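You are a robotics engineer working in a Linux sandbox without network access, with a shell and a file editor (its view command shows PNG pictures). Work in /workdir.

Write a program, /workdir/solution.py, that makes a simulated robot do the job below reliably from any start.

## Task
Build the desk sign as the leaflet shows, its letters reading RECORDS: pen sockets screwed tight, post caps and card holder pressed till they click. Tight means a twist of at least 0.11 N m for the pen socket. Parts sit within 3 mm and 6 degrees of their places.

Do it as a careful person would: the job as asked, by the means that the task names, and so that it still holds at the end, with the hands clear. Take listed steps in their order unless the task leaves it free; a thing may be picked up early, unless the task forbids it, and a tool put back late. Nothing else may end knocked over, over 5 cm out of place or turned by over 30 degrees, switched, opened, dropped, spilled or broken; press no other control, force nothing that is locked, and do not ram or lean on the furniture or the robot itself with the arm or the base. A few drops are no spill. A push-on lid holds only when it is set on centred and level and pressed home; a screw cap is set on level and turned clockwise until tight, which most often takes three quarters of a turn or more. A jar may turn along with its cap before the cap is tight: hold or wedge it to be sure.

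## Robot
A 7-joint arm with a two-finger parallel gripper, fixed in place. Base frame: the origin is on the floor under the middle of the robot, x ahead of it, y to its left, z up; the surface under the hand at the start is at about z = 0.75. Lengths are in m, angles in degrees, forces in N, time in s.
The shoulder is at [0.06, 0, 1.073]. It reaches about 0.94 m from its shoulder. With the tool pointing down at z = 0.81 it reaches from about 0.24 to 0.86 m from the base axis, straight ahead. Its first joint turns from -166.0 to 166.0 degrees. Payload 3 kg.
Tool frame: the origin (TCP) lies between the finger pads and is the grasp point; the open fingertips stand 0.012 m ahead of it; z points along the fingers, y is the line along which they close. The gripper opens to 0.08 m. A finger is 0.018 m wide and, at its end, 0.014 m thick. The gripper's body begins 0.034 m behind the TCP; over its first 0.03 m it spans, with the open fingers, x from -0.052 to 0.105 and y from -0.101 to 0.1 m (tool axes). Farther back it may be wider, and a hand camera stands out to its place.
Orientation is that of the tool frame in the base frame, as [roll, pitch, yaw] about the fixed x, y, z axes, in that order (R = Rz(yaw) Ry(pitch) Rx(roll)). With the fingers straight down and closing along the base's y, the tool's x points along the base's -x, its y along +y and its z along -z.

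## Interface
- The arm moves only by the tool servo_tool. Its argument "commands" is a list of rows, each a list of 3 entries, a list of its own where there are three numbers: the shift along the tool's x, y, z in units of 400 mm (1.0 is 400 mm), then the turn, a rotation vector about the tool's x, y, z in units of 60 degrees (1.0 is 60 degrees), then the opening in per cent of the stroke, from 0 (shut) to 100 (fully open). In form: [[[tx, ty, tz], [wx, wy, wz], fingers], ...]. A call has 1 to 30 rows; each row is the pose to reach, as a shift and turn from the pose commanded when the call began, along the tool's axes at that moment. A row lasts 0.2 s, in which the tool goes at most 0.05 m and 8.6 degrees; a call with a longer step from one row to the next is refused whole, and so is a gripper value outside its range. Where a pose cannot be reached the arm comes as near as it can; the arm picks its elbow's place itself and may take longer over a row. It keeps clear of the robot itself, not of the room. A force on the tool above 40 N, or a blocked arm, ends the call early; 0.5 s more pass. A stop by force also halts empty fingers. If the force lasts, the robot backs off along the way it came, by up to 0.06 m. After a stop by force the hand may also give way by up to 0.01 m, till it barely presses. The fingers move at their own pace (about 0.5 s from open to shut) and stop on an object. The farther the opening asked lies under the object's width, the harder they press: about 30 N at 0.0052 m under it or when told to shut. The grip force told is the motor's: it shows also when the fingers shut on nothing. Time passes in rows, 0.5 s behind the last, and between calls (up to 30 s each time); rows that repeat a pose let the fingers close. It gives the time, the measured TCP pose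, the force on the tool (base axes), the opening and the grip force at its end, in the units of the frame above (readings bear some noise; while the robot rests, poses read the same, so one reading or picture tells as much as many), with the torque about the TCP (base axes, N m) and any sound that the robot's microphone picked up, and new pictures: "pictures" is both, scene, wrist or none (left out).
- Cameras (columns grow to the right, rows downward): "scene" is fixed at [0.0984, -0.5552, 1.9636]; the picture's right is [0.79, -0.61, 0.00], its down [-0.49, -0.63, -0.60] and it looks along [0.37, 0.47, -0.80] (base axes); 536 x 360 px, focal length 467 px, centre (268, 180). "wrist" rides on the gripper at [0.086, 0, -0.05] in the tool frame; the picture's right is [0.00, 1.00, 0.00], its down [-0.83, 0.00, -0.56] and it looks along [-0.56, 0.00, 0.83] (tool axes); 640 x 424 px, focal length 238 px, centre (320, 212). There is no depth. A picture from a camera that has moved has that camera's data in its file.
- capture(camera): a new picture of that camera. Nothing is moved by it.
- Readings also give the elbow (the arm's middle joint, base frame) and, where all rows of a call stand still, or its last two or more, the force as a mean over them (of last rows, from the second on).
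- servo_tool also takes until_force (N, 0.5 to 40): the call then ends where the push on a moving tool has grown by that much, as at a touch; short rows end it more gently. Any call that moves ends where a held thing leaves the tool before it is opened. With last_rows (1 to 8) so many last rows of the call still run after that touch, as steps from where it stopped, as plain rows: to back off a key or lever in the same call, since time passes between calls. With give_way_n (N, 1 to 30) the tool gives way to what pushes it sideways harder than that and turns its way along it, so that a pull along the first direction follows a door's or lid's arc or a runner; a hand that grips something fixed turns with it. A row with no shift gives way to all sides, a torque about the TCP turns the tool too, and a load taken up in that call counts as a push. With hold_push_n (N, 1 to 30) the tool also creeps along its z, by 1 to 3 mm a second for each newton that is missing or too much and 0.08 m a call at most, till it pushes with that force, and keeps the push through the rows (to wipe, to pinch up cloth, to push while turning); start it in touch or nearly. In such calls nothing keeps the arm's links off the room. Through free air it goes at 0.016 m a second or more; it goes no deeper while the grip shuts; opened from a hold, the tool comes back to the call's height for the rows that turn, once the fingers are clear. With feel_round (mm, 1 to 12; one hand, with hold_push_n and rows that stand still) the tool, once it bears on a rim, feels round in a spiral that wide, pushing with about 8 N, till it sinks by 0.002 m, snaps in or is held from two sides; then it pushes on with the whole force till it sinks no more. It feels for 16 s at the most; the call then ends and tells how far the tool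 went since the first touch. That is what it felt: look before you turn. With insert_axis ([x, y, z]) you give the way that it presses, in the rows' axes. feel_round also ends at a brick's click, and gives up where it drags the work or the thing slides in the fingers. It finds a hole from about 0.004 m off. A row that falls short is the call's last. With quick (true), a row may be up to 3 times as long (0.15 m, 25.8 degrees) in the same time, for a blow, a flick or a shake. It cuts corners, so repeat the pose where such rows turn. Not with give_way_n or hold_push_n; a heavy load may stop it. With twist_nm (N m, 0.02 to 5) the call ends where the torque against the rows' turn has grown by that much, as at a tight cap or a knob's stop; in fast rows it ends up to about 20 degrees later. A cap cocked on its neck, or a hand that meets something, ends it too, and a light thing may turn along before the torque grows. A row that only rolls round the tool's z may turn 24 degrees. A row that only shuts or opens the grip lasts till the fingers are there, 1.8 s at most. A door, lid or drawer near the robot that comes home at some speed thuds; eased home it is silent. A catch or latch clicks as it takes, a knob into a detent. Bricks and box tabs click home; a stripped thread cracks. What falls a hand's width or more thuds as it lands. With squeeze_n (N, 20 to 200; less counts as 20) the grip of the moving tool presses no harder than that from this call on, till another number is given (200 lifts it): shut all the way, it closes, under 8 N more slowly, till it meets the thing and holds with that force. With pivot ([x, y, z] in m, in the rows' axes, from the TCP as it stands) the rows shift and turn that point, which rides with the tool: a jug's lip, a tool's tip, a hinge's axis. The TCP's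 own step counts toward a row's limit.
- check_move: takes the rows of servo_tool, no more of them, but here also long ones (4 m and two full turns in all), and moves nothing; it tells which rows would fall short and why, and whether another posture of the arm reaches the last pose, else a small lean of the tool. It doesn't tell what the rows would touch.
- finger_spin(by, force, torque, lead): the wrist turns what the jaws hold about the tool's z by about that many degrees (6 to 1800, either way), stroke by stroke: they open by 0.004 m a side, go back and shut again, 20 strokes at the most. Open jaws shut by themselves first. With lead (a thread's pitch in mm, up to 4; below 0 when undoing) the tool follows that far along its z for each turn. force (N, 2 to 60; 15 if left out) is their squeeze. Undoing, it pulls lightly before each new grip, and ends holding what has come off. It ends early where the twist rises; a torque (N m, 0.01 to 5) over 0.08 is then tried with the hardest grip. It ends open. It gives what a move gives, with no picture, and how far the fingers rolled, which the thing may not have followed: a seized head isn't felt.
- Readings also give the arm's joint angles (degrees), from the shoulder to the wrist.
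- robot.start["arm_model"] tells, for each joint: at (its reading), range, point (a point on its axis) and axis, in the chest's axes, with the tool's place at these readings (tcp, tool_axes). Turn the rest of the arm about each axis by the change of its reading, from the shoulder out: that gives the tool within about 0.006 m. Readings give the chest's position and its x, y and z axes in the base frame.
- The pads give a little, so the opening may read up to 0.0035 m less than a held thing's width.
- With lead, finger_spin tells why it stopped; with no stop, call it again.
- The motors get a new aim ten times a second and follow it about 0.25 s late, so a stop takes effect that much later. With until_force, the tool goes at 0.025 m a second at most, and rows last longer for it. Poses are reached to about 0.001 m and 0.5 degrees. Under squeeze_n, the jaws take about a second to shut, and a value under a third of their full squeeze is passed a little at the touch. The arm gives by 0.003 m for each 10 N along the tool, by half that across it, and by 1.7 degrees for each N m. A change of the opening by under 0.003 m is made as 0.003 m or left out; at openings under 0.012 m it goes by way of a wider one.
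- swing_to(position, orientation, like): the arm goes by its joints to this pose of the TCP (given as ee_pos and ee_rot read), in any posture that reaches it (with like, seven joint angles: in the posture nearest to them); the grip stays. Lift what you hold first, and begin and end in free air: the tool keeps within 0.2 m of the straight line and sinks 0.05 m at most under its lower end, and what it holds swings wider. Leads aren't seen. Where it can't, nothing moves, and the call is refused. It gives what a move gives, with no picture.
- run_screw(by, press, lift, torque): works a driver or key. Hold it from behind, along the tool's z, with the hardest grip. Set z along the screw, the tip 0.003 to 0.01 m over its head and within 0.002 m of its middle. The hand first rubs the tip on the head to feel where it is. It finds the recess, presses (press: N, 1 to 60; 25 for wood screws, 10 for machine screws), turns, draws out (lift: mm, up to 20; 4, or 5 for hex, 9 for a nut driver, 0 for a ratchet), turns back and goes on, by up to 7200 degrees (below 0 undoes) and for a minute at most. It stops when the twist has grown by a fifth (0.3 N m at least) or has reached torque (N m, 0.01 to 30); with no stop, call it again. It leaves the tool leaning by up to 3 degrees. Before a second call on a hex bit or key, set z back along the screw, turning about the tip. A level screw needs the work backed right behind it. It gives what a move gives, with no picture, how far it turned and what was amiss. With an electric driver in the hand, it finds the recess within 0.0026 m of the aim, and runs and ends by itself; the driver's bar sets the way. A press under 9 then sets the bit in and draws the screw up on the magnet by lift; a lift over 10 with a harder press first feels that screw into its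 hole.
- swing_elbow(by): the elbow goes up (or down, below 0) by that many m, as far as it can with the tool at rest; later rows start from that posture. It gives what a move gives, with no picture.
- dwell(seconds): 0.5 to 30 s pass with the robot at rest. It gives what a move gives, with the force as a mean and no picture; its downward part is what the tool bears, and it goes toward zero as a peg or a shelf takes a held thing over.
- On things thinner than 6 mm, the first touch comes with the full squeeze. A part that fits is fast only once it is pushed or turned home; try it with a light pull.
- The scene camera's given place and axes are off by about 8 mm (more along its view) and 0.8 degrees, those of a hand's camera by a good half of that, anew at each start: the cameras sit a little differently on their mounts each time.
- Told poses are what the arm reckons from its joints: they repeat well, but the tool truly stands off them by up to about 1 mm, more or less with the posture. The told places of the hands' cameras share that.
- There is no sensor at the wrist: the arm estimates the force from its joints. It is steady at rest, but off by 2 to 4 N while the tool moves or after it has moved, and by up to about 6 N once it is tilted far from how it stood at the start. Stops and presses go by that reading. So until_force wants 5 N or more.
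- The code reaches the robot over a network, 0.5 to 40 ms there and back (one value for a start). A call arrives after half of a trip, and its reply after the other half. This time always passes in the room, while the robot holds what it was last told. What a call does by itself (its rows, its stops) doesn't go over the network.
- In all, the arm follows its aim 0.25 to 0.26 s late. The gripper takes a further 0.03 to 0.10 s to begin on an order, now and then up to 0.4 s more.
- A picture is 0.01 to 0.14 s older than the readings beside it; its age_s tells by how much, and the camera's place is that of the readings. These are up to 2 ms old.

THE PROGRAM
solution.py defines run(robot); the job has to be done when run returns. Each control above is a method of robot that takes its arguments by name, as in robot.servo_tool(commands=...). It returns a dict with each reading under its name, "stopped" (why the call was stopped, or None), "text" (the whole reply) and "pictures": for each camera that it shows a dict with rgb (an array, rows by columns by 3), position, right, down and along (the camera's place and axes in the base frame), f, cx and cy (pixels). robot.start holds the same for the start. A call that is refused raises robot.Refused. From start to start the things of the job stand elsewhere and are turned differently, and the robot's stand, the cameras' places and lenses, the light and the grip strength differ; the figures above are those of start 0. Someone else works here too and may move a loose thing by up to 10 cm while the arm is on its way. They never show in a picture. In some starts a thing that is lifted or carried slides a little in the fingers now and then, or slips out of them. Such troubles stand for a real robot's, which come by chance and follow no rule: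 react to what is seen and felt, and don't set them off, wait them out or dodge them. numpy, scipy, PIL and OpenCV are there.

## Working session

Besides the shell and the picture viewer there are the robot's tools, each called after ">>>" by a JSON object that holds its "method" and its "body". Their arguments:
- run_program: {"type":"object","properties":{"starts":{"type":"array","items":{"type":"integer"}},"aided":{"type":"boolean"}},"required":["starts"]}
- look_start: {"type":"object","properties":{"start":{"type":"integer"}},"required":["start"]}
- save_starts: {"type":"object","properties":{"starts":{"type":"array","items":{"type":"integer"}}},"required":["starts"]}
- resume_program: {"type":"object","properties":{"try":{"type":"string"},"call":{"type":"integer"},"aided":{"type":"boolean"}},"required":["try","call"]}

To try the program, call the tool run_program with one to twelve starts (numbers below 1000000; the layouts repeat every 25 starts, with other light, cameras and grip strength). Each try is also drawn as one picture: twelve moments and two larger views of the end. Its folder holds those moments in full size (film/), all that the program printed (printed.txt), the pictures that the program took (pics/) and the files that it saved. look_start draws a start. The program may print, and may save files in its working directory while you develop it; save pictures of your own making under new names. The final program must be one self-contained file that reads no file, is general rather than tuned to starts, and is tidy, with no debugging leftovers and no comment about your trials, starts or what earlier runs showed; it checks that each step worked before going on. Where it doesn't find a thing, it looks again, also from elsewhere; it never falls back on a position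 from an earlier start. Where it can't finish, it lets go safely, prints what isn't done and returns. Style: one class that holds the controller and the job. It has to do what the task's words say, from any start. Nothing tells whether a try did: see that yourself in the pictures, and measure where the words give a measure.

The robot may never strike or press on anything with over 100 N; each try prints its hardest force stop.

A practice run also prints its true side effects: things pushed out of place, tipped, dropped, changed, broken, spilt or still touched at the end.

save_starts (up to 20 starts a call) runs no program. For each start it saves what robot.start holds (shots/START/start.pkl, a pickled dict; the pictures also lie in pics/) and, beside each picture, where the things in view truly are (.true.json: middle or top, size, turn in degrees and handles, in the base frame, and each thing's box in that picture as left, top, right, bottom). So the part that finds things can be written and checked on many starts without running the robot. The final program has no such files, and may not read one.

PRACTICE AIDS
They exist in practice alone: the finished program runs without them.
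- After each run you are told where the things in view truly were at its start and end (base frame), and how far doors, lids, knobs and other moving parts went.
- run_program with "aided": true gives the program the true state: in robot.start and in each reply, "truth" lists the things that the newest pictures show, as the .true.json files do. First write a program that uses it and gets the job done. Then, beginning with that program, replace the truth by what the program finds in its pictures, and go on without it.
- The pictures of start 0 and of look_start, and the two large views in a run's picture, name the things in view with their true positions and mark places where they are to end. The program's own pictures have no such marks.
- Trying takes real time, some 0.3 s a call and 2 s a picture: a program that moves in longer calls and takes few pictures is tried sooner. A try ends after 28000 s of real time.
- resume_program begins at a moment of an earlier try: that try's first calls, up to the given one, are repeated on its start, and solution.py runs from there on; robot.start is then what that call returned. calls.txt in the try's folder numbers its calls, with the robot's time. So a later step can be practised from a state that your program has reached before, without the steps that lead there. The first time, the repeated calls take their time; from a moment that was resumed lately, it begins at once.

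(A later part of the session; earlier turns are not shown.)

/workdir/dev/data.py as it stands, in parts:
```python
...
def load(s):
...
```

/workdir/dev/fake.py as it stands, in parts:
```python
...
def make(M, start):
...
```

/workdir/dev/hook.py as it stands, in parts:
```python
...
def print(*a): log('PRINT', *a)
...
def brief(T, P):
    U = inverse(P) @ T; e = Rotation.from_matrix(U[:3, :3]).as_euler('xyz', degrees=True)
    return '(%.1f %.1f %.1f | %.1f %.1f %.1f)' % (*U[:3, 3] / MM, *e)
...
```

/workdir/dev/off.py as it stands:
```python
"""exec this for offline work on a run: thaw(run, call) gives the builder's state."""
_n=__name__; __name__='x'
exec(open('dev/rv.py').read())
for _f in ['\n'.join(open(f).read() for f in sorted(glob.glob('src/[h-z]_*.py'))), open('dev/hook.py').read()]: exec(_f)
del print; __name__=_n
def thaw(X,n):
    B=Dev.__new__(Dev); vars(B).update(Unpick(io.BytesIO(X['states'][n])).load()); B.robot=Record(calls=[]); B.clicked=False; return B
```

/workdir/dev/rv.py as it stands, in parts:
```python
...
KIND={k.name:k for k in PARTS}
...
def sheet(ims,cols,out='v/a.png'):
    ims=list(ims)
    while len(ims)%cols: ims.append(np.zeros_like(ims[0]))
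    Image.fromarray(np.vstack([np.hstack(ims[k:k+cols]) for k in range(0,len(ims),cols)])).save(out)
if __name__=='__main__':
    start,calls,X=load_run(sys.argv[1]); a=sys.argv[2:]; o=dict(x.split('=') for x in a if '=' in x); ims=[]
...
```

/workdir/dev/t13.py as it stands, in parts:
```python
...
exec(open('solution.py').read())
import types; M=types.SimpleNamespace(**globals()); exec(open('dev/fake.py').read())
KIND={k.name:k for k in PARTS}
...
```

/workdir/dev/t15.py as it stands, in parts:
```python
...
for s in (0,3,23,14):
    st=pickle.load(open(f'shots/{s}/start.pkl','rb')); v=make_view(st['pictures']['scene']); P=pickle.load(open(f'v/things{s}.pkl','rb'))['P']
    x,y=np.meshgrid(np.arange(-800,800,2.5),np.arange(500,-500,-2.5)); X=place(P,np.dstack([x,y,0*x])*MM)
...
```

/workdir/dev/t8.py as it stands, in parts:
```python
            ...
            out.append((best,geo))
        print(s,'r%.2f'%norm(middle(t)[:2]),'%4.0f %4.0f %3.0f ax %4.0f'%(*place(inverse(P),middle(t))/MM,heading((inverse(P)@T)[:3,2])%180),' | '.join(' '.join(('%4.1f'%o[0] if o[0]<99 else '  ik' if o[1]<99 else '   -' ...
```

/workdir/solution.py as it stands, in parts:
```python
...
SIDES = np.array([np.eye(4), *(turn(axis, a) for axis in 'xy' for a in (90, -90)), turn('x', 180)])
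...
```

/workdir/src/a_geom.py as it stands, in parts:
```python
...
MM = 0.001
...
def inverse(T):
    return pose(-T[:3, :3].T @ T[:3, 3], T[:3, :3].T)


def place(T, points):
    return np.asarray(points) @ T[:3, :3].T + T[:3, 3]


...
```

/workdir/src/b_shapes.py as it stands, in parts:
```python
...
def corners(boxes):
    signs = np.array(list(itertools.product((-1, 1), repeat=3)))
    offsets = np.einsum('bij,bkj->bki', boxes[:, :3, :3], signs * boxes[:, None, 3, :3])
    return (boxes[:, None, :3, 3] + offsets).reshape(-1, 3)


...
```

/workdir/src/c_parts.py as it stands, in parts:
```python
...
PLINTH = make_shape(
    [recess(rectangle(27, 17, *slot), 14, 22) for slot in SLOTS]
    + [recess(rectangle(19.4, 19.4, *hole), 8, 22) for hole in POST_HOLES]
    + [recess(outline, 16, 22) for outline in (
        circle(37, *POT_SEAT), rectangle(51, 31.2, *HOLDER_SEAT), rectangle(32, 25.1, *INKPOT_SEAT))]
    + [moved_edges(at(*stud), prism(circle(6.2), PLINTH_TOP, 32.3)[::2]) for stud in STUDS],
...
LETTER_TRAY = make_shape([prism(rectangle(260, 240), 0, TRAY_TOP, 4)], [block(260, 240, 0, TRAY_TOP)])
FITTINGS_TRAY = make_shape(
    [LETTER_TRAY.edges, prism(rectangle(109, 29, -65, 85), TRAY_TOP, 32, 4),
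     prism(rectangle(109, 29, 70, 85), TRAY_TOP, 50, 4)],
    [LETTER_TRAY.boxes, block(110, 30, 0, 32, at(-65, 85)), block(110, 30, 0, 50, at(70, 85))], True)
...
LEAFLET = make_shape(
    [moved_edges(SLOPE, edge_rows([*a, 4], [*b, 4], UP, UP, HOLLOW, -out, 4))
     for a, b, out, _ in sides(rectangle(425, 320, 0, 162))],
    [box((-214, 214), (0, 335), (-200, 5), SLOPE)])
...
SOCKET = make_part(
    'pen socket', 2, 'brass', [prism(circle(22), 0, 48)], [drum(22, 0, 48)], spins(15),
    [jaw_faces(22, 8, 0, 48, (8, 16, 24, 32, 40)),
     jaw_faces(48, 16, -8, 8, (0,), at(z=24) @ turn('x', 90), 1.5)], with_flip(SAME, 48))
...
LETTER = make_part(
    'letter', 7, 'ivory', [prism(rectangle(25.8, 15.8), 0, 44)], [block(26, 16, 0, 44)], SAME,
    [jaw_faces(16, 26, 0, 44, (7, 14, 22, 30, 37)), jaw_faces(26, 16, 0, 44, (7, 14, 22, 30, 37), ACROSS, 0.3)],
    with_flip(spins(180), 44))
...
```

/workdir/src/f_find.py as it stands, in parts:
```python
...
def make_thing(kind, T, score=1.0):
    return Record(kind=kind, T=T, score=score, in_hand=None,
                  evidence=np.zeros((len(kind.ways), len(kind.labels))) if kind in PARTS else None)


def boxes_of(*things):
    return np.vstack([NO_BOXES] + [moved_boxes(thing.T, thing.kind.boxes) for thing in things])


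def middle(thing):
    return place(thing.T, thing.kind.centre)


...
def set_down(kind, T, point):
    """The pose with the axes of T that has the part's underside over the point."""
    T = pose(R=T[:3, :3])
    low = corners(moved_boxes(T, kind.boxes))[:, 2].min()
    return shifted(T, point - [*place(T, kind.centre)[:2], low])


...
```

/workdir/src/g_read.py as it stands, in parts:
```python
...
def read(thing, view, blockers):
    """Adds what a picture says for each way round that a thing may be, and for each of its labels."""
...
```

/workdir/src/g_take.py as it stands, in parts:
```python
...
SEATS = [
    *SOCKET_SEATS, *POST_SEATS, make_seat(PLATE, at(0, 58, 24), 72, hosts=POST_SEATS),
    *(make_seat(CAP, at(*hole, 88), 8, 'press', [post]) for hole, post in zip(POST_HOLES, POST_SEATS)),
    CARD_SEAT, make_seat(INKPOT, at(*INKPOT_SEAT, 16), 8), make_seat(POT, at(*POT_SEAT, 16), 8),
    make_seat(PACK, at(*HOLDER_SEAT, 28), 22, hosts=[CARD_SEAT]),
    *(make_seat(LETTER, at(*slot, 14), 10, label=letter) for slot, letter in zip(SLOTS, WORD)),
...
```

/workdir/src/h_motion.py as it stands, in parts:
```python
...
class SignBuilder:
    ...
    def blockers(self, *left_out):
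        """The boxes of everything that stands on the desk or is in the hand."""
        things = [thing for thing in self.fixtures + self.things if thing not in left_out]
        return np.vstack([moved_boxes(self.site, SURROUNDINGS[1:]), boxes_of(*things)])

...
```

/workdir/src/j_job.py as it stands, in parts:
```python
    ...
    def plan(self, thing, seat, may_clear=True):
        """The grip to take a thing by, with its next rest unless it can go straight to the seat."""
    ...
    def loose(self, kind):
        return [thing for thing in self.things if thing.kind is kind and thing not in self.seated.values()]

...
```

```bash
cd /workdir && cat > dev/t6.py <<'EOF'
import sys,time,pickle
exec(open('dev/off.py').read())
import types; M=types.SimpleNamespace(**globals()); exec(open('dev/fake.py').read())
import warnings; warnings.simplefilter('ignore')
def scene(s):
    B=SignBuilder(make(M,s)); c=pickle.load(open(f'v/things{s}.pkl','rb')); B.site=P=c['P']
    B.fixtures=[make_thing(k,T) for k,T in zip((PLINTH,LETTER_TRAY,FITTINGS_TRAY,LEAFLET),c['fx'])]; B.things=[make_thing(KIND[n],T,sc) for n,T,sc in c['things']]
    B.plinth,B.trays=B.fixtures[0],B.fixtures[1:3]; B.haze=70
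    return B
def topmap(B,c,half=130,size=320,mark=None,extra=()):
    im=np.full((size,size,3),255,np.uint8); c=place(inverse(B.site),c)/MM
    bx=[(b,(200,200,200)) for b in B.blockers(*B.things)]+[(b,(255,0,0) if t is mark else (0,0,0)) for t in B.things for b in boxes_of(t)]+[(b,(0,160,0)) for b in extra]
    for b,col in bx:
        p=place(inverse(B.site),corners(b[None]))/MM; q=((p[:,:2]-c[:2])*[1,-1]*size/2/half+size/2).astype(np.int32)
        cv2.polylines(im,[cv2.convexHull(q)],True,col,1)
    for t in B.things:
        p=place(inverse(B.site),middle(t))/MM; q=((p[:2]-c[:2])*[1,-1]*size/2/half+size/2).astype(int); cv2.putText(im,t.kind.name[-4:]+'%.0f'%((corners(boxes_of(t))[:,2].max()-.75)/MM),(int(q[0])-20,int(q[1])),0,.38,(0,0,255))
    return im
if __name__=='__main__':
  ims=[]
  for s in map(int,sys.argv[1:]):
    B=scene(s); P=B.site
    for se in SEATS:
        k=se.kind; t0=time.time(); L=B.loose(k)[:1 if k is LETTER else 9]; opts=[(B.plan(t,se),t) for t in L]
        if not opts: print(s,k.name,'missing'); continue
        g,t=min(opts,key=lambda o:o[0].cost); where='%4.0f %4.0f %3.0f'%tuple(place(inverse(P),middle(t))/MM)
        if not np.isfinite(g.cost):
            print(s,k.name,where,'NO ROOM',brief(t.T,P),flush=True); im=topmap(B,middle(t),mark=t); cv2.putText(im,str(s),(2,14),0,.5,(255,0,255)); ims.append(im)
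        elif g.rough or g.in_the_way or g.cost>(16 if k is SOCKET else 8):
            print(s,k.name,where,'cost %.1f open %.0f'%(g.cost,g.opening/MM),'rough' if g.rough else 'aside' if g.then else 'home',brief(t.T@g.T,P)[-20:],[o.kind.name for o in g.in_the_way],'%.0fs'%(time.time()-t0),flush=True)
            for j,o in enumerate(g.in_the_way): o.T=set_down(o.kind,o.T if o.kind.size[2]<.1 else SIDES[1],place(P,[.1*len([x for x in B.things if hasattr(x,'parked')])-.05,-.26,0])); o.parked=1
        t.T=P@se.T; B.seated[se]=t
  if ims: sheet(ims,4,'v/hard%s.png'%sys.argv[1])
EOF
ls v/things*.pkl | wc -l; export OMP_NUM_THREADS=1; (python dev/t6.py 0 1 2 3 4 5 6 7 8 9 10 11 > /tmp/a.txt 2>&1 &  python dev/t6.py 13 14 15 17 18 19 20 21 23 24 > /tmp/b.txt 2>&1; wait); cat /tmp/a.txt /tmp/b.txt; python -c "
from PIL import Image; import numpy as np
Image.fromarray(np.vstack([np.array(Image.open(f'v/hard{k}.png')) for k in (0,13)])).save('v/a.png')"
```

```text
22
0 pen socket  311  181  11 cost 16.1 open 58 rough  | -178.1 1.6 -73.7) [] 2s
0 pen socket  284  204  11 cost 18.0 open 59 rough  | -177.9 5.1 -53.3) [] 1s
0 post cap -439  154   5 NO ROOM (-439.7 154.4 -1.4 | 8.7 -7.0 102.6)
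0 inkpot missing
1 pen socket  281  167  11 cost 15.4 open 49 rough  | 179.2 -1.2 -78.8) [] 0s
1 letter -253  174  12 cost 14.6 open 22 aside | -180.0 -15.0 90.2) [] 0s
2 pen socket  332   34  24 cost 15.6 open 49 rough | -179.8 24.5 -89.8) [] 2s
2 pen socket  313  158  11 NO ROOM (290.5 148.9 11.2 | 90.0 0.0 113.2)
2 post cap -337  145   7 cost 7.8 open 40 rough  | -176.8 6.8 -86.2) [] 0s
4 pen socket  306  206  11 cost 13.4 open 38 rough 0 | 175.3 -3.1 29.2) [] 0s
4 post cap -373  169  12 cost 6.7 open 34 rough  -177.6 19.8 -116.3) [] 0s
5 pen socket  226  175  11 NO ROOM (229.8 150.9 10.6 | 90.0 -0.0 -171.0)
5 card holder  214 -147  14 cost 9.8 open 57 rough  | 179.9 -3.4 -96.8) [] 0s
6 inkpot  189  -65  20 cost 12.2 open 29 aside | 169.4 -31.8 172.2) [] 0s
6 clip pot  292   -9  30 cost 16.5 open 42 aside  -180.0 -60.0 136.6) [] 0s
7 letter  -46   -6  12 NO ROOM (-67.5 -4.8 11.0 | 85.6 -27.6 89.8)
8 pen socket  311  195  11 cost 18.1 open 28 aside 0 | 180.0 -15.0 8.2) ['card pack'] 1s
8 card holder  275   -1  30 cost 19.2 open 36 aside  | -180.0 -0.0 30.6) [] 0s
8 clip pot  416  -62  31 cost 15.2 open 42 aside | -180.0 -60.0 93.3) [] 0s
8 letter -352  198  13 cost 11.9 open 22 aside  | -180.0 0.0 -88.2) [] 0s
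9 pen socket  270  204  10 cost 15.2 open 33 rough 4 | -176.2 7.4 31.6) [] 1s
9 post cap -435  160   7 cost 9.3 open 43 rough  | -180.0 8.1 -60.2) [] 0s
9 clip pot  395  -39  31 cost 17.8 open 42 aside  | 169.6 -58.7 -4.1) [] 0s
9 letter -244  175   7 NO ROOM (-249.6 153.3 7.3 | 90.0 -0.0 166.5)
10 pen socket  250  193  11 NO ROOM (263.0 172.6 11.1 | 90.0 0.0 -148.4)
10 pen socket missing
10 letter  -51   -4  13 NO ROOM (-72.3 -1.5 9.4 | 79.2 -35.2 89.9)
10 letter missing
11 pen socket  432   68  24 NO ROOM (407.6 67.7 24.5 | 90.0 0.0 91.4)
13 pen socket  231  186  11 NO ROOM (219.4 165.5 11.1 | 90.0 0.0 150.5)
13 inkpot  161 -138  11 cost 12.8 open 36 aside  -180.0 -15.0 176.1) [] 0s
14 pen socket  236   54  23 cost 14.2 open 57 rough 3 | 177.8 -7.6 68.5) [] 1s
15 pen socket  322  204  10 cost 33.6 open 58 rough | -176.6 -37.3 69.7) ['blue pen'] 2s
15 pen socket  223  197  11 NO ROOM (204.6 181.0 10.6 | 90.0 0.0 131.3)
15 blue pen  -50 -260   5 cost 21.0 open 16 home | 180.0 -15.0 179.9) [] 0s
17 pen socket  385  181  10 cost 30.0 open 32 rough | -166.3 -0.7 -61.8) ['red pen'] 1s
17 post cap -407  157   7 cost 9.7 open 42 rough  | 179.9 -29.1 85.4) [] 1s
17 letter -288  165  21 cost 8.1 open 32 rough | 174.3 15.6 -141.1) [] 0s
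17 red pen  -50 -260   5 cost 26.2 open 16 aside  | 180.0 -15.0 -0.1) [] 1s
18 pen socket  420  179  11 NO ROOM (420.7 154.5 11.0 | 90.0 0.0 -178.5)
18 post cap -330  161   7 cost 7.4 open 39 rough | -179.3 2.1 -111.5) [] 0s
18 letter -426  177   8 cost 15.3 open 32 aside  | 180.0 15.0 -66.0) [] 0s
19 pen socket  352   57  24 cost 18.8 open 61 rough  | 177.9 25.3 -75.4) [] 2s
19 pen socket  233  190  11 NO ROOM (209.8 184.7 10.8 | 90.0 0.0 102.3)
19 inkpot  315 -138  15 cost 11.0 open 29 aside | -180.0 0.0 -122.8) [] 0s
20 pen socket  254  170  11 cost 17.2 open 28 aside -180.0 -15.0 -172.9) ['card pack'] 1s
21 pen socket  319  211  10 cost 15.6 open 59 rough 1 | 177.6 -9.1 85.2) [] 1s
21 pen socket  235  161  11 NO ROOM (258.2 154.9 10.7 | 90.0 -0.0 -104.3)
21 post cap missing
21 inkpot  301 -147  15 cost 11.2 open 29 aside | 180.0 -15.0 -73.1) [] 0s
23 pen socket  261  174  11 cost 21.5 open 28 aside 1 | 165.0 0.0 169.4) ['card pack'] 2s
23 pen socket  296  202  11 NO ROOM (284.4 181.3 10.8 | 90.0 -0.0 151.4)
23 clip pot  405 -147  17 cost 12.0 open 42 aside  | -180.0 0.0 -90.4) [] 0s
24 pen socket  419   45  25 cost 15.9 open 32 rough | 179.7 20.6 -135.6) [] 2s
24 pen socket  327  211  11 cost 27.9 open 61 rough  | 176.1 -28.1 78.5) ['blue pen'] 1s
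24 letter -325  174   8 cost 17.8 open 32 aside | -180.0 -30.0 65.9) [] 1s
24 blue pen  -50 -260   5 cost 19.1 open 16 home 5 | 180.0 15.0 45.0) [] 1s
```

View /workdir/v/a.png

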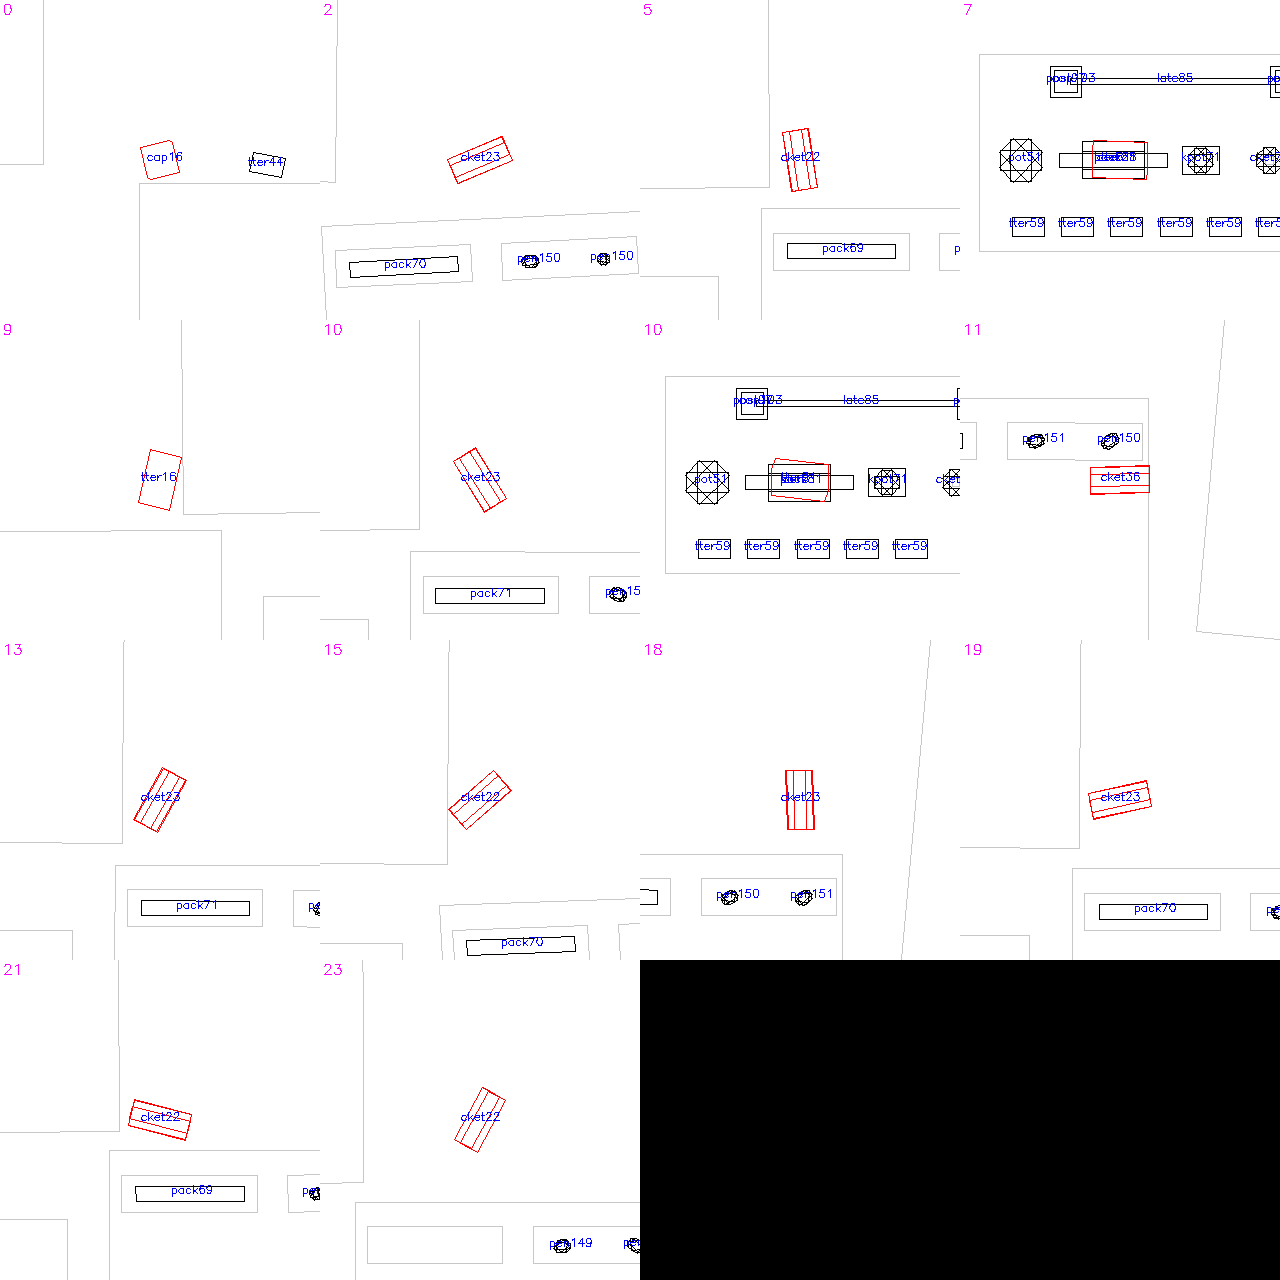

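```bash
cd /workdir && ls && wc -l src/*.py && ls runs | tail -5 && cat src/j_job.py
```

```text
dev
pics
runs
shots
solution.py
src
start0
v
   92 src/a_geom.py
  151 src/b_shapes.py
  118 src/c_parts.py
  208 src/d_vision.py
  121 src/e_arm.py
  143 src/f_find.py
  122 src/g_read.py
  149 src/g_take.py
  209 src/h_motion.py
  203 src/i_look.py
  394 src/j_job.py
 1910 total
014_start14
015_start1
015_start7
016_start1
017_start1

    # ------------------------------------------------------------ planning

    def cheapest(self, thing, tools, openings, costs, may_clear):
        """The best of some poses for taking a thing: its number, its cost and the things in its way."""
        near = [other for other in self.things if may_clear and other is not thing and other not in self.seated.values()
                and norm(middle(other) - middle(thing)) < 0.3]
        world, bother = self.world(thing, *near), np.array([np.inf] + [other.kind.bother for other in near])[:, None]
        best, order = Record(cost=np.inf), np.argsort(costs)
        for some in np.split(order, range(1000, len(order), 1000)):
            if costs[some[0]] >= best.cost:
                break
            strains = self.strains(tools[some], openings[some], world, [boxes_of(other) for other in near])
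            total = costs[some] + np.minimum(strains, bother).sum(0)
            k = total.argmin()
            if total[k] < best.cost:
                best = Record(cost=total[k], number=some[k], T=inverse(thing.T) @ tools[some[k]], opening=openings[some[k]],
                              in_the_way=list(itertools.compress(near, strains[1:, k] > bother[1:, 0])))
        return best

    def plan(self, thing, seat, may_clear=True):
        """The grip to take a thing by, with its next rest unless it can go straight to the seat."""
        kind, options = thing.kind, grips(thing.kind)
        seating = 6 * slant_cost(options.T, seat.most_tilt if seat else 95)
        if seat:
            some, openings = np.isfinite(seating), np.broadcast_to(options.width + PLAY, seating.shape)
            seating[some] += self.strain(self.plinth.T @ seat.T @ options.T[some], openings[some], self.world(thing))
        to_go, then, stops = ways_home(kind, seating.min(0), bool(seat))
        thing.T = squared_up(thing)
        tools = thing.T @ options.T
        costs = slant_cost(tools, 65, 0.4) + to_go
        best = self.cheapest(thing, tools.reshape(-1, 4, 4), np.tile(options.width + PLAY, len(tools)), costs.ravel(), may_clear)
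        if np.isfinite(best.cost):
            best.then, best.rough = then[best.number % len(then)], False
        stop = max(stops, key=lambda stop: stop.side[2, :3] @ thing.T[2, :3] - 1e-3 * stop.cost)
        if best.cost > stop.cost + ASKEW + 1 and self.sunk(thing) < 5 * MM:
            tools, openings, costs = rough_grips(thing)
            rough = self.cheapest(thing, tools, openings, costs + stop.cost + ASKEW, may_clear)
            if rough.cost < best.cost:
                best, rough.then, rough.rough = rough, stop, True
        return best

    # ------------------------------------------------------------ taking and putting down

    def set_fingers(self, opening, **options):
        self.opening = min(opening, WIDE)
        self.send([self.tool] * 2, **options)

    def aim(self, thing, grip):
        """The hand's pose for a grip, its fingers level where they nearly are."""
        T = thing.T @ grip.T
        return spun(T, T[:3, 3], unit(np.cross(T[:3, 1], UP)), np.degrees(T[2, 1])) if abs(T[2, 1]) < 0.05 else T

    def take(self, thing, grip, label=None):
        kind, world = thing.kind, self.world(thing)
        tool = self.aim(thing, grip)
        spare = clearance(moved_boxes(tool[None], finger_boxes(grip.opening)), world[1:], 6 * MM)[0]
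        self.opening = min(grip.opening + 2 * max(spare - 2 * MM, 0), WIDE)
        away = way_out(tool)
        above = corners(boxes_of(thing))[:, 2].max() - tool[2, 3] + 28 * MM
        self.travel(shifted(tool, above * away))
        self.make_sure_of(thing, self.snap())
        if label and turn_right_way(thing, label)[1]:
            raise Trouble(f'the {kind.name} is the other way round')
        tool = self.aim(thing, grip)
        if not np.isfinite(tightness(tool[None], grip.opening, world, least=-1.5 * MM)[0]):
            raise Trouble(f'the {kind.name} has moved')
        self.settle(shifted(tool, (above - 10 * MM) * away), 1 * MM, 1)
        if self.creep(tool, 9, 4 * MM) and norm((tool - self.tool)[:3, 3]) > 3 * MM:
            self.rise(above)
            self.forget(thing)
            raise Trouble(f'the fingers met something at the {kind.name}')
        self.refit(thing, self.snap(), 4)
        self.settle(self.aim(thing, grip), 1.2 * MM, 1)
        self.set_fingers(0, squeeze_n=kind.squeeze)
        thing.width = min(face.width for face in kind.faces) if grip.rough else grip.opening - PLAY
        if not thing.width - 4.5 * MM < self.gap < grip.opening - PLAY + 2 * MM:
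            self.forget(thing)
            raise Trouble(f'the fingers did not close on the {kind.name}')
        thing.in_hand, self.held = self.between_fingers(inverse(self.tool) @ thing.T, kind), thing
        self.rise(self.sunk(thing) + 12 * MM, 8 * MM)

    def between_fingers(self, seen, kind):
        """A part's pose in the hand once the pads have squared and centred it."""
        faces = [face for face in kind.faces if abs(face.width - 1.5 * MM - self.gap) < 3.5 * MM]
        if not faces:
            return seen
        frames = seen @ np.vstack([kind.twins @ face.frame for face in faces])
        frame = frames[np.abs(frames[:, 1, 1]).argmax()]
        T = nudged(seen, np.r_[0, 0, 0, np.cross(frame[:3, 1], [0, np.sign(frame[1, 1]), 0])], place(seen, kind.centre))
        return shifted(T, [0, -place(T, kind.centre)[1], 0])

    def sunk(self, thing):
        """How far a thing has to rise to be out of what it stands in."""
        boxes, world = boxes_of(thing), self.world(thing)
        lifts = np.arange(0, 0.07, 0.002)
        gaps = clearance(moved_boxes(np.array([pose(lift * UP) for lift in lifts]), boxes), world, MM)
        return lifts[np.argmax(gaps > 0)]

    def check_hold(self, view):
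        """Fits the held thing's pose in the hand to a picture; it may have slid or turned."""
        thing, axes = self.held, self.tool[:3, :3]
        kind, blockers = thing.kind, self.blockers(thing)
        T, thing.score = sighted(kind, thing.T, view, blockers, (1, 0.3, 1.5), (0.5, 1.5, 0.5), axes)
        if thing.score < 0.8:
            shifts = grid(12, 0.75)[:, [0, 2, 1]] @ axes.T
            turns = [spun(thing.T, self.tool[:3, 3], axes[:, 1], angle) for angle in range(-24, 25, 4)]
            start = best_start(kind, turns, [view], blockers, shifts, 120)[0]
            other, match = sighted(kind, start, view, blockers, (5, 0.3, 5), (0.5, 10, 0.5), axes)
            if match > 1.2 * thing.score + 0.05:
                T, thing.score = other, match
        thing.T, thing.in_hand = T, inverse(self.tool) @ T
        read(thing, view, blockers)

    def let_go(self):
        self.ease_off()
        thing, self.held = self.held, None
        thing.T = self.tool @ thing.in_hand
        self.set_fingers(self.gap + PLAY + 1.5 * MM)
        self.rise(max(corners(boxes_of(thing))[:, 2].max() - self.tool[2, 3], 0) + 30 * MM, 10 * MM)

    def free_spots(self):
        """Points of the bare desk before the trays: first those with room that are in easy reach."""
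        spots = place(self.site, np.array([(x, y, 0) for x in range(-480, 481, 40) for y in (-180, -220, -260)]) * MM)
        room = np.minimum(point_gaps(spots, self.world()[1:]).min(1), 0.09)
        cramped = np.maximum(0.56 - norm(spots[:, :2]), 0)
        return spots[np.argsort(cramped - room + 0.02 * norm(spots - self.tool[:3, 3]))]

    def put_aside(self, rest):
        """Puts the held thing down on free desk, turned so that the next grip can be had."""
        thing, world, opening = self.held, self.world(), self.gap + PLAY
        held = rest.side @ thing.kind.twins @ inverse(thing.in_hand)
        held = held[awkwardness(held).argmin()]
        best = (np.inf, None)
        for spot in self.free_spots()[:24:2]:
            stands = pose(spot) @ spins(15)
            tools = stands @ held
            cost = self.strain(tools, opening, world, 4 * MM, -2 * MM)
            cost += np.array([norm(turn_between(self.tool, T)) for T in tools]) / 180
            cost += np.minimum(self.strain(stands @ rest.side @ rest.grip, opening, world), 20)
            best = min(best, (cost.min(), tools[cost.argmin()]), key=lambda pair: pair[0])
            if best[0] < 6:
                break
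        if best[1] is None:
            raise Trouble(f'the {thing.kind.name} cannot be put down so')
        goal = best[1] @ thing.in_hand
        self.travel(shifted(goal, 15 * MM * UP) @ inverse(thing.in_hand))
        self.check_hold(self.snap())
        self.settle(shifted(goal, 4 * MM * UP) @ inverse(thing.in_hand), 0.5 * MM, 1)
        self.creep(shifted(goal, -3 * MM * UP) @ inverse(thing.in_hand), 6, 0.7 * MM)
        level = shifted(goal, (middle(thing) - place(goal, thing.kind.centre)) * [1, 1, 0])
        self.let_go()
        thing.T = level
        self.make_sure_of(thing, self.snap())

    # ------------------------------------------------------------ seating

    def seat_seen(self, seat, view):
        """The seat's pose as a picture from close by shows it."""
        T, hosts = self.plinth.T @ seat.T, [self.seated[host] for host in seat.hosts]
        if hosts:
            for host in hosts:
                self.refit(host, view, 4)
            off = [(host.T - self.plinth.T @ place_of.T)[:3, 3] for host, place_of in zip(hosts, seat.hosts)]
            return shifted(T, np.clip(np.mean(off, 0), -MM, MM) * [1, 1, 0])
        near = norm(PLINTH.edges[:, :3] - seat.T[:3, 3]) < 0.06
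        rims = make_shape([PLINTH.edges[near]], [PLINTH.boxes])
        blockers = boxes_of(*self.things)
        blockers[:, 3, :3] += 1.5 * MM
        return fit(rims, self.plinth.T, [view], blockers, (1, 1, 0.01, 0.01, 0.01, 0.01), (3, 2, 2))[0] @ seat.T

    def bring_over(self, seat):
        """Holds the thing just over its seat; gives the thing's pose when it is in."""
        thing, checked = self.held, False
        tools = self.plinth.T @ seat.T @ thing.kind.twins @ inverse(thing.in_hand)
        cost = self.strain(tools, self.gap + PLAY, self.world(), 4 * MM, -1 * MM)
        cost += np.array([norm(turn_between(self.tool, T)) for T in tools]) / 240
        cost += norm(((tools @ CAMERA) - self.plinth.T)[:, :2, 3]) / 0.1
        if not np.isfinite(cost.min()):
            raise Trouble(f'the {thing.kind.name} cannot be seated as it is held')
        twin = thing.kind.twins[cost.argmin()]
        goal = self.plinth.T @ seat.T @ twin
        over = (seat.depth + 14 * MM) * UP
        for _ in range(4):
            self.travel(shifted(goal, over) @ inverse(thing.in_hand), 1 * MM)
            view = self.snap()
            self.check_hold(view)
            if self.follow_up(self.plinth, [view], False) < 0.3 and not checked:
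                self.check_plinth()
                goal, checked = self.plinth.T @ seat.T @ twin, True
                continue
            goal = self.seat_seen(seat, view) @ twin
            if norm((shifted(goal, over) - thing.T)[:3, 3]) < 3 * MM and norm(turn_between(thing.T, goal)) < 3:
                return goal
        raise Trouble(f'the {thing.kind.name} does not come over its seat')

    def insert(self, seat, proud=0.0):
        """Sets the held thing into its seat, but for so many mm; gives the hand's pose when it is home."""
        thing = self.held
        for feel in (2.5, 4, 5):
            goal = self.bring_over(seat)
            tool = goal @ inverse(thing.in_hand)
            self.settle(shifted(tool, (seat.depth + 4 * MM) * UP), 0.4 * MM, 2)
            self.creep(shifted(tool, -2 * MM * UP))
            if (self.tool - tool)[2, 3] > (proud + 1.5) * MM:
                self.send([self.tool] * 3, hold_push_n=10, feel_round=feel, insert_axis=(-self.tool[2, :3]).tolist())
                self.creep(shifted(self.tool, ((tool - self.tool)[2, 3] - 2 * MM) * UP))
            if (self.tool - tool)[2, 3] < (proud + 2) * MM:
                return tool
            self.rise((tool - self.tool)[2, 3] + seat.depth + 14 * MM, 8 * MM)
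        raise Trouble(f'the {thing.kind.name} does not go in')

    def press(self, seat):
        """Sets the held thing on its seat and presses it till it clicks."""
        thing, self.clicked = self.held, False
        self.insert(seat, 3)
        self.send([self.tool] * 12, hold_push_n=30)
        if not self.clicked:
            self.let_go()
            top = shifted(self.tool, place(self.plinth.T @ seat.T, thing.kind.size * UP) + FINGERTIP * UP - self.tool[:3, 3])
            self.set_fingers(0)
            self.travel(hand(top[:3, 3] + 10 * MM * UP, yaw_and_lean(top)[0]), 1 * MM)
            self.creep(shifted(self.tool, -14 * MM * UP))
            self.send([self.tool] * 12, hold_push_n=30)
            if not self.clicked:
                self.creep(shifted(self.tool, -4 * MM * UP), 12, 0.5 * MM)
            self.rise(0.04)
        if not self.clicked:
            raise Trouble(f'the {thing.kind.name} did not click')
        self.fastened.add(seat)

    def screw(self, seat):
        """Sets the held thing on its stud and turns it till it is tight."""
        thing, tool = self.held, self.insert(seat, 4.5)
        self.settle(shifted(tool, (self.tool - tool)[2, 3] * UP), 0.7 * MM, 1)
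        self.held, thing.T, rolled = None, self.plinth.T @ seat.T, 0
        for _ in range(3):
            self.note(self.robot.finger_spin(by=1080, force=15, torque=0.16, lead=1.25))
            rolled += self.reply.get('fingers rolled', 0)
            if self.reply['stopped']:
                break
        self.opening = self.gap
        self.rise(0.05, 10 * MM)
        self.check_plinth()
        if rolled < 1000 or rolled > 3000:
            self.forget(thing)
            raise Trouble(f'the {thing.kind.name} did not take the thread')
        self.fastened.add(seat)

    def misfit(self, thing, seat):
        """How far a part is from its seat, as a share of what the leaflet allows."""
        goal = self.plinth.T @ seat.T
        angle = min(norm(turn_between(thing.T, T)) for T in goal @ thing.kind.twins)
        if thing.kind.round:
            angle = np.degrees(np.arccos(min(thing.T[2, 2], 1)))
        return max(norm(middle(thing) - place(goal, thing.kind.centre)) / (3 * MM), angle / 6)

    def seat_held(self, seat):
        """Brings the held thing home, lets it go and sees that it sits."""
        thing = self.held
        self.tried += [seat] * (seat not in self.tried)
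        getattr(self, seat.how)(seat)
        self.seated[seat] = thing
        if self.held:
            self.let_go()
            view = self.snap()
            self.follow_up(self.plinth, [view], False)
            thing.T = self.plinth.T @ seat.T
            if not (self.refit(thing, view) and self.misfit(thing, seat) < 1 or seat in self.fastened):
                self.forget(thing)
                raise Trouble(f'the {thing.kind.name} does not seem to sit')

    def work_on(self, seat):
        """Takes a part for the seat and brings it home, or one rest nearer to that."""
        kind, thing = seat.kind, self.choose(seat)
        if seat.how == 'insert' and self.misfit(thing, seat) < 0.8:
            self.seated[seat] = thing
            return
        grip = self.plan(thing, seat)
        if not np.isfinite(grip.cost):
            self.forget(thing)
            raise Trouble(f'there is no room to take the {kind.name}')
        if grip.in_the_way:
            self.clear_away(grip.in_the_way[0])
            return
        self.take(thing, grip, seat.label if len(kind.ways) > 1 and (kind.tells or kind.prints) else None)
        if grip.then:
            self.put_aside(grip.then)
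        else:
            self.seat_held(seat)

    def clear_away(self, thing):
        """Moves a loose thing to where it is in nothing's way."""
        grip = self.plan(thing, None, False)
        if not np.isfinite(grip.cost):
            raise Trouble(f'there is no room to take the {thing.kind.name}')
        self.take(thing, grip)
        self.put_aside(grip.then)

    def loose(self, kind):
        return [thing for thing in self.things if thing.kind is kind and thing not in self.seated.values()]

    def choose(self, seat):
        """A loose part for the seat, known well enough to be taken."""
        kind = seat.kind
        if kind is LETTER or not self.loose(kind) or self.last in self.lost[-1:]:
            self.seek(kind)
        loose = self.loose(kind)
        if not loose:
            raise Trouble(f'no {kind.name} is to be seen')
        if kind is LETTER:
            self.last = self.choose_letter(loose, seat)
            return self.last
        if self.last not in loose:
            self.last = min(loose, key=lambda thing: self.plan(thing, seat).cost if len(loose) > 1 else 0)
        thing = self.last
        if len(kind.ways) > 1 and (kind.tells or kind.prints):
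            self.inspect(thing, lambda: turn_right_way(thing)[0] > 0.3)
            turn_right_way(thing)
        return thing

    def choose_letter(self, loose, seat):
        """The block that reads as the seat's letter, with all the open seats in mind."""
        seats = [seat] + [other for other in SEATS if other.kind is LETTER and other not in (seat, *self.seated)]
        for _ in range(len(loose)):
            worth = np.array([[thing.evidence[:, LETTER.labels.index(other.label)].max() for other in seats] for thing in loose])
            worth[:, 0] = np.where(worth[:, 0] > 1, 1.05, 1) * worth[:, 0]
            rows, columns = linear_sum_assignment(-worth)
            thing = loose[rows[columns.argmin()]]
            if self.last in loose and LETTER.labels[self.last.evidence.max(0).argmax()] == seat.label:
                thing = self.last

            def sure():
                best = thing.evidence.max(0)
                return (turn_right_way(thing, seat.label)[0] > 0.6
                        and best[LETTER.labels.index(seat.label)] > max(np.sort(best)[-2] + 0.6, 1.0))
            self.inspect(thing, sure)
            if sure():
                return thing
        raise Trouble(f'no letter reads {seat.label}')

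    def recover(self):
        """Gets the hand empty and clear after some trouble."""
        if self.held:
            thing = self.held
            try:
                self.rise(self.sunk(thing) + 10 * MM, 8 * MM)
                self.put_aside(min(ways_home(thing.kind, np.zeros(len(grips(thing.kind).cost)), False)[2],
                                   key=lambda rest: awkwardness(rest.side @ thing.kind.twins @ inverse(thing.in_hand)).min()))
            except Trouble as trouble:
                print(trouble)
        if self.held:
            self.creep(shifted(self.tool, -0.3 * UP), stride=4 * MM)
            self.let_go()
            self.forget(thing)
        else:
            self.set_fingers(self.gap + 6 * MM)
            self.rise(0.04)

    def build(self):
        """Works through the leaflet till each part is seen to be home, or a seat has had its tries."""
        tries, reviews = dict.fromkeys(SEATS, 14), 2
        while True:
            seat = next((seat for seat in SEATS if seat not in self.seated), None)
            if not (tries[seat] if seat else reviews):
                return
            try:
                if seat:
                    tries[seat] -= 1
                    self.work_on(seat)
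                else:
                    reviews -= 1
                    views = self.tour([((0.6 * x, 0), (x, -130)) for x in (120, 0, -120)], 230)
                    self.follow_up(self.plinth, views)
                    self.review(views)
                    if len(self.seated) == len(SEATS):
                        return
            except Trouble as trouble:
                print(trouble)
                self.recover()

    def run(self):
        try:
            self.find_plinth()
            self.survey()
            self.build()
        except (Trouble, self.robot.Refused) as trouble:
            print(trouble)
        undone = [f'{seat.kind.name} {seat.label}'.strip() for seat in SEATS if seat not in self.seated]
        print('not done: ' + ', '.join(undone) if undone else 'the sign is built')


def run(robot):
    SignBuilder(robot).run()
```

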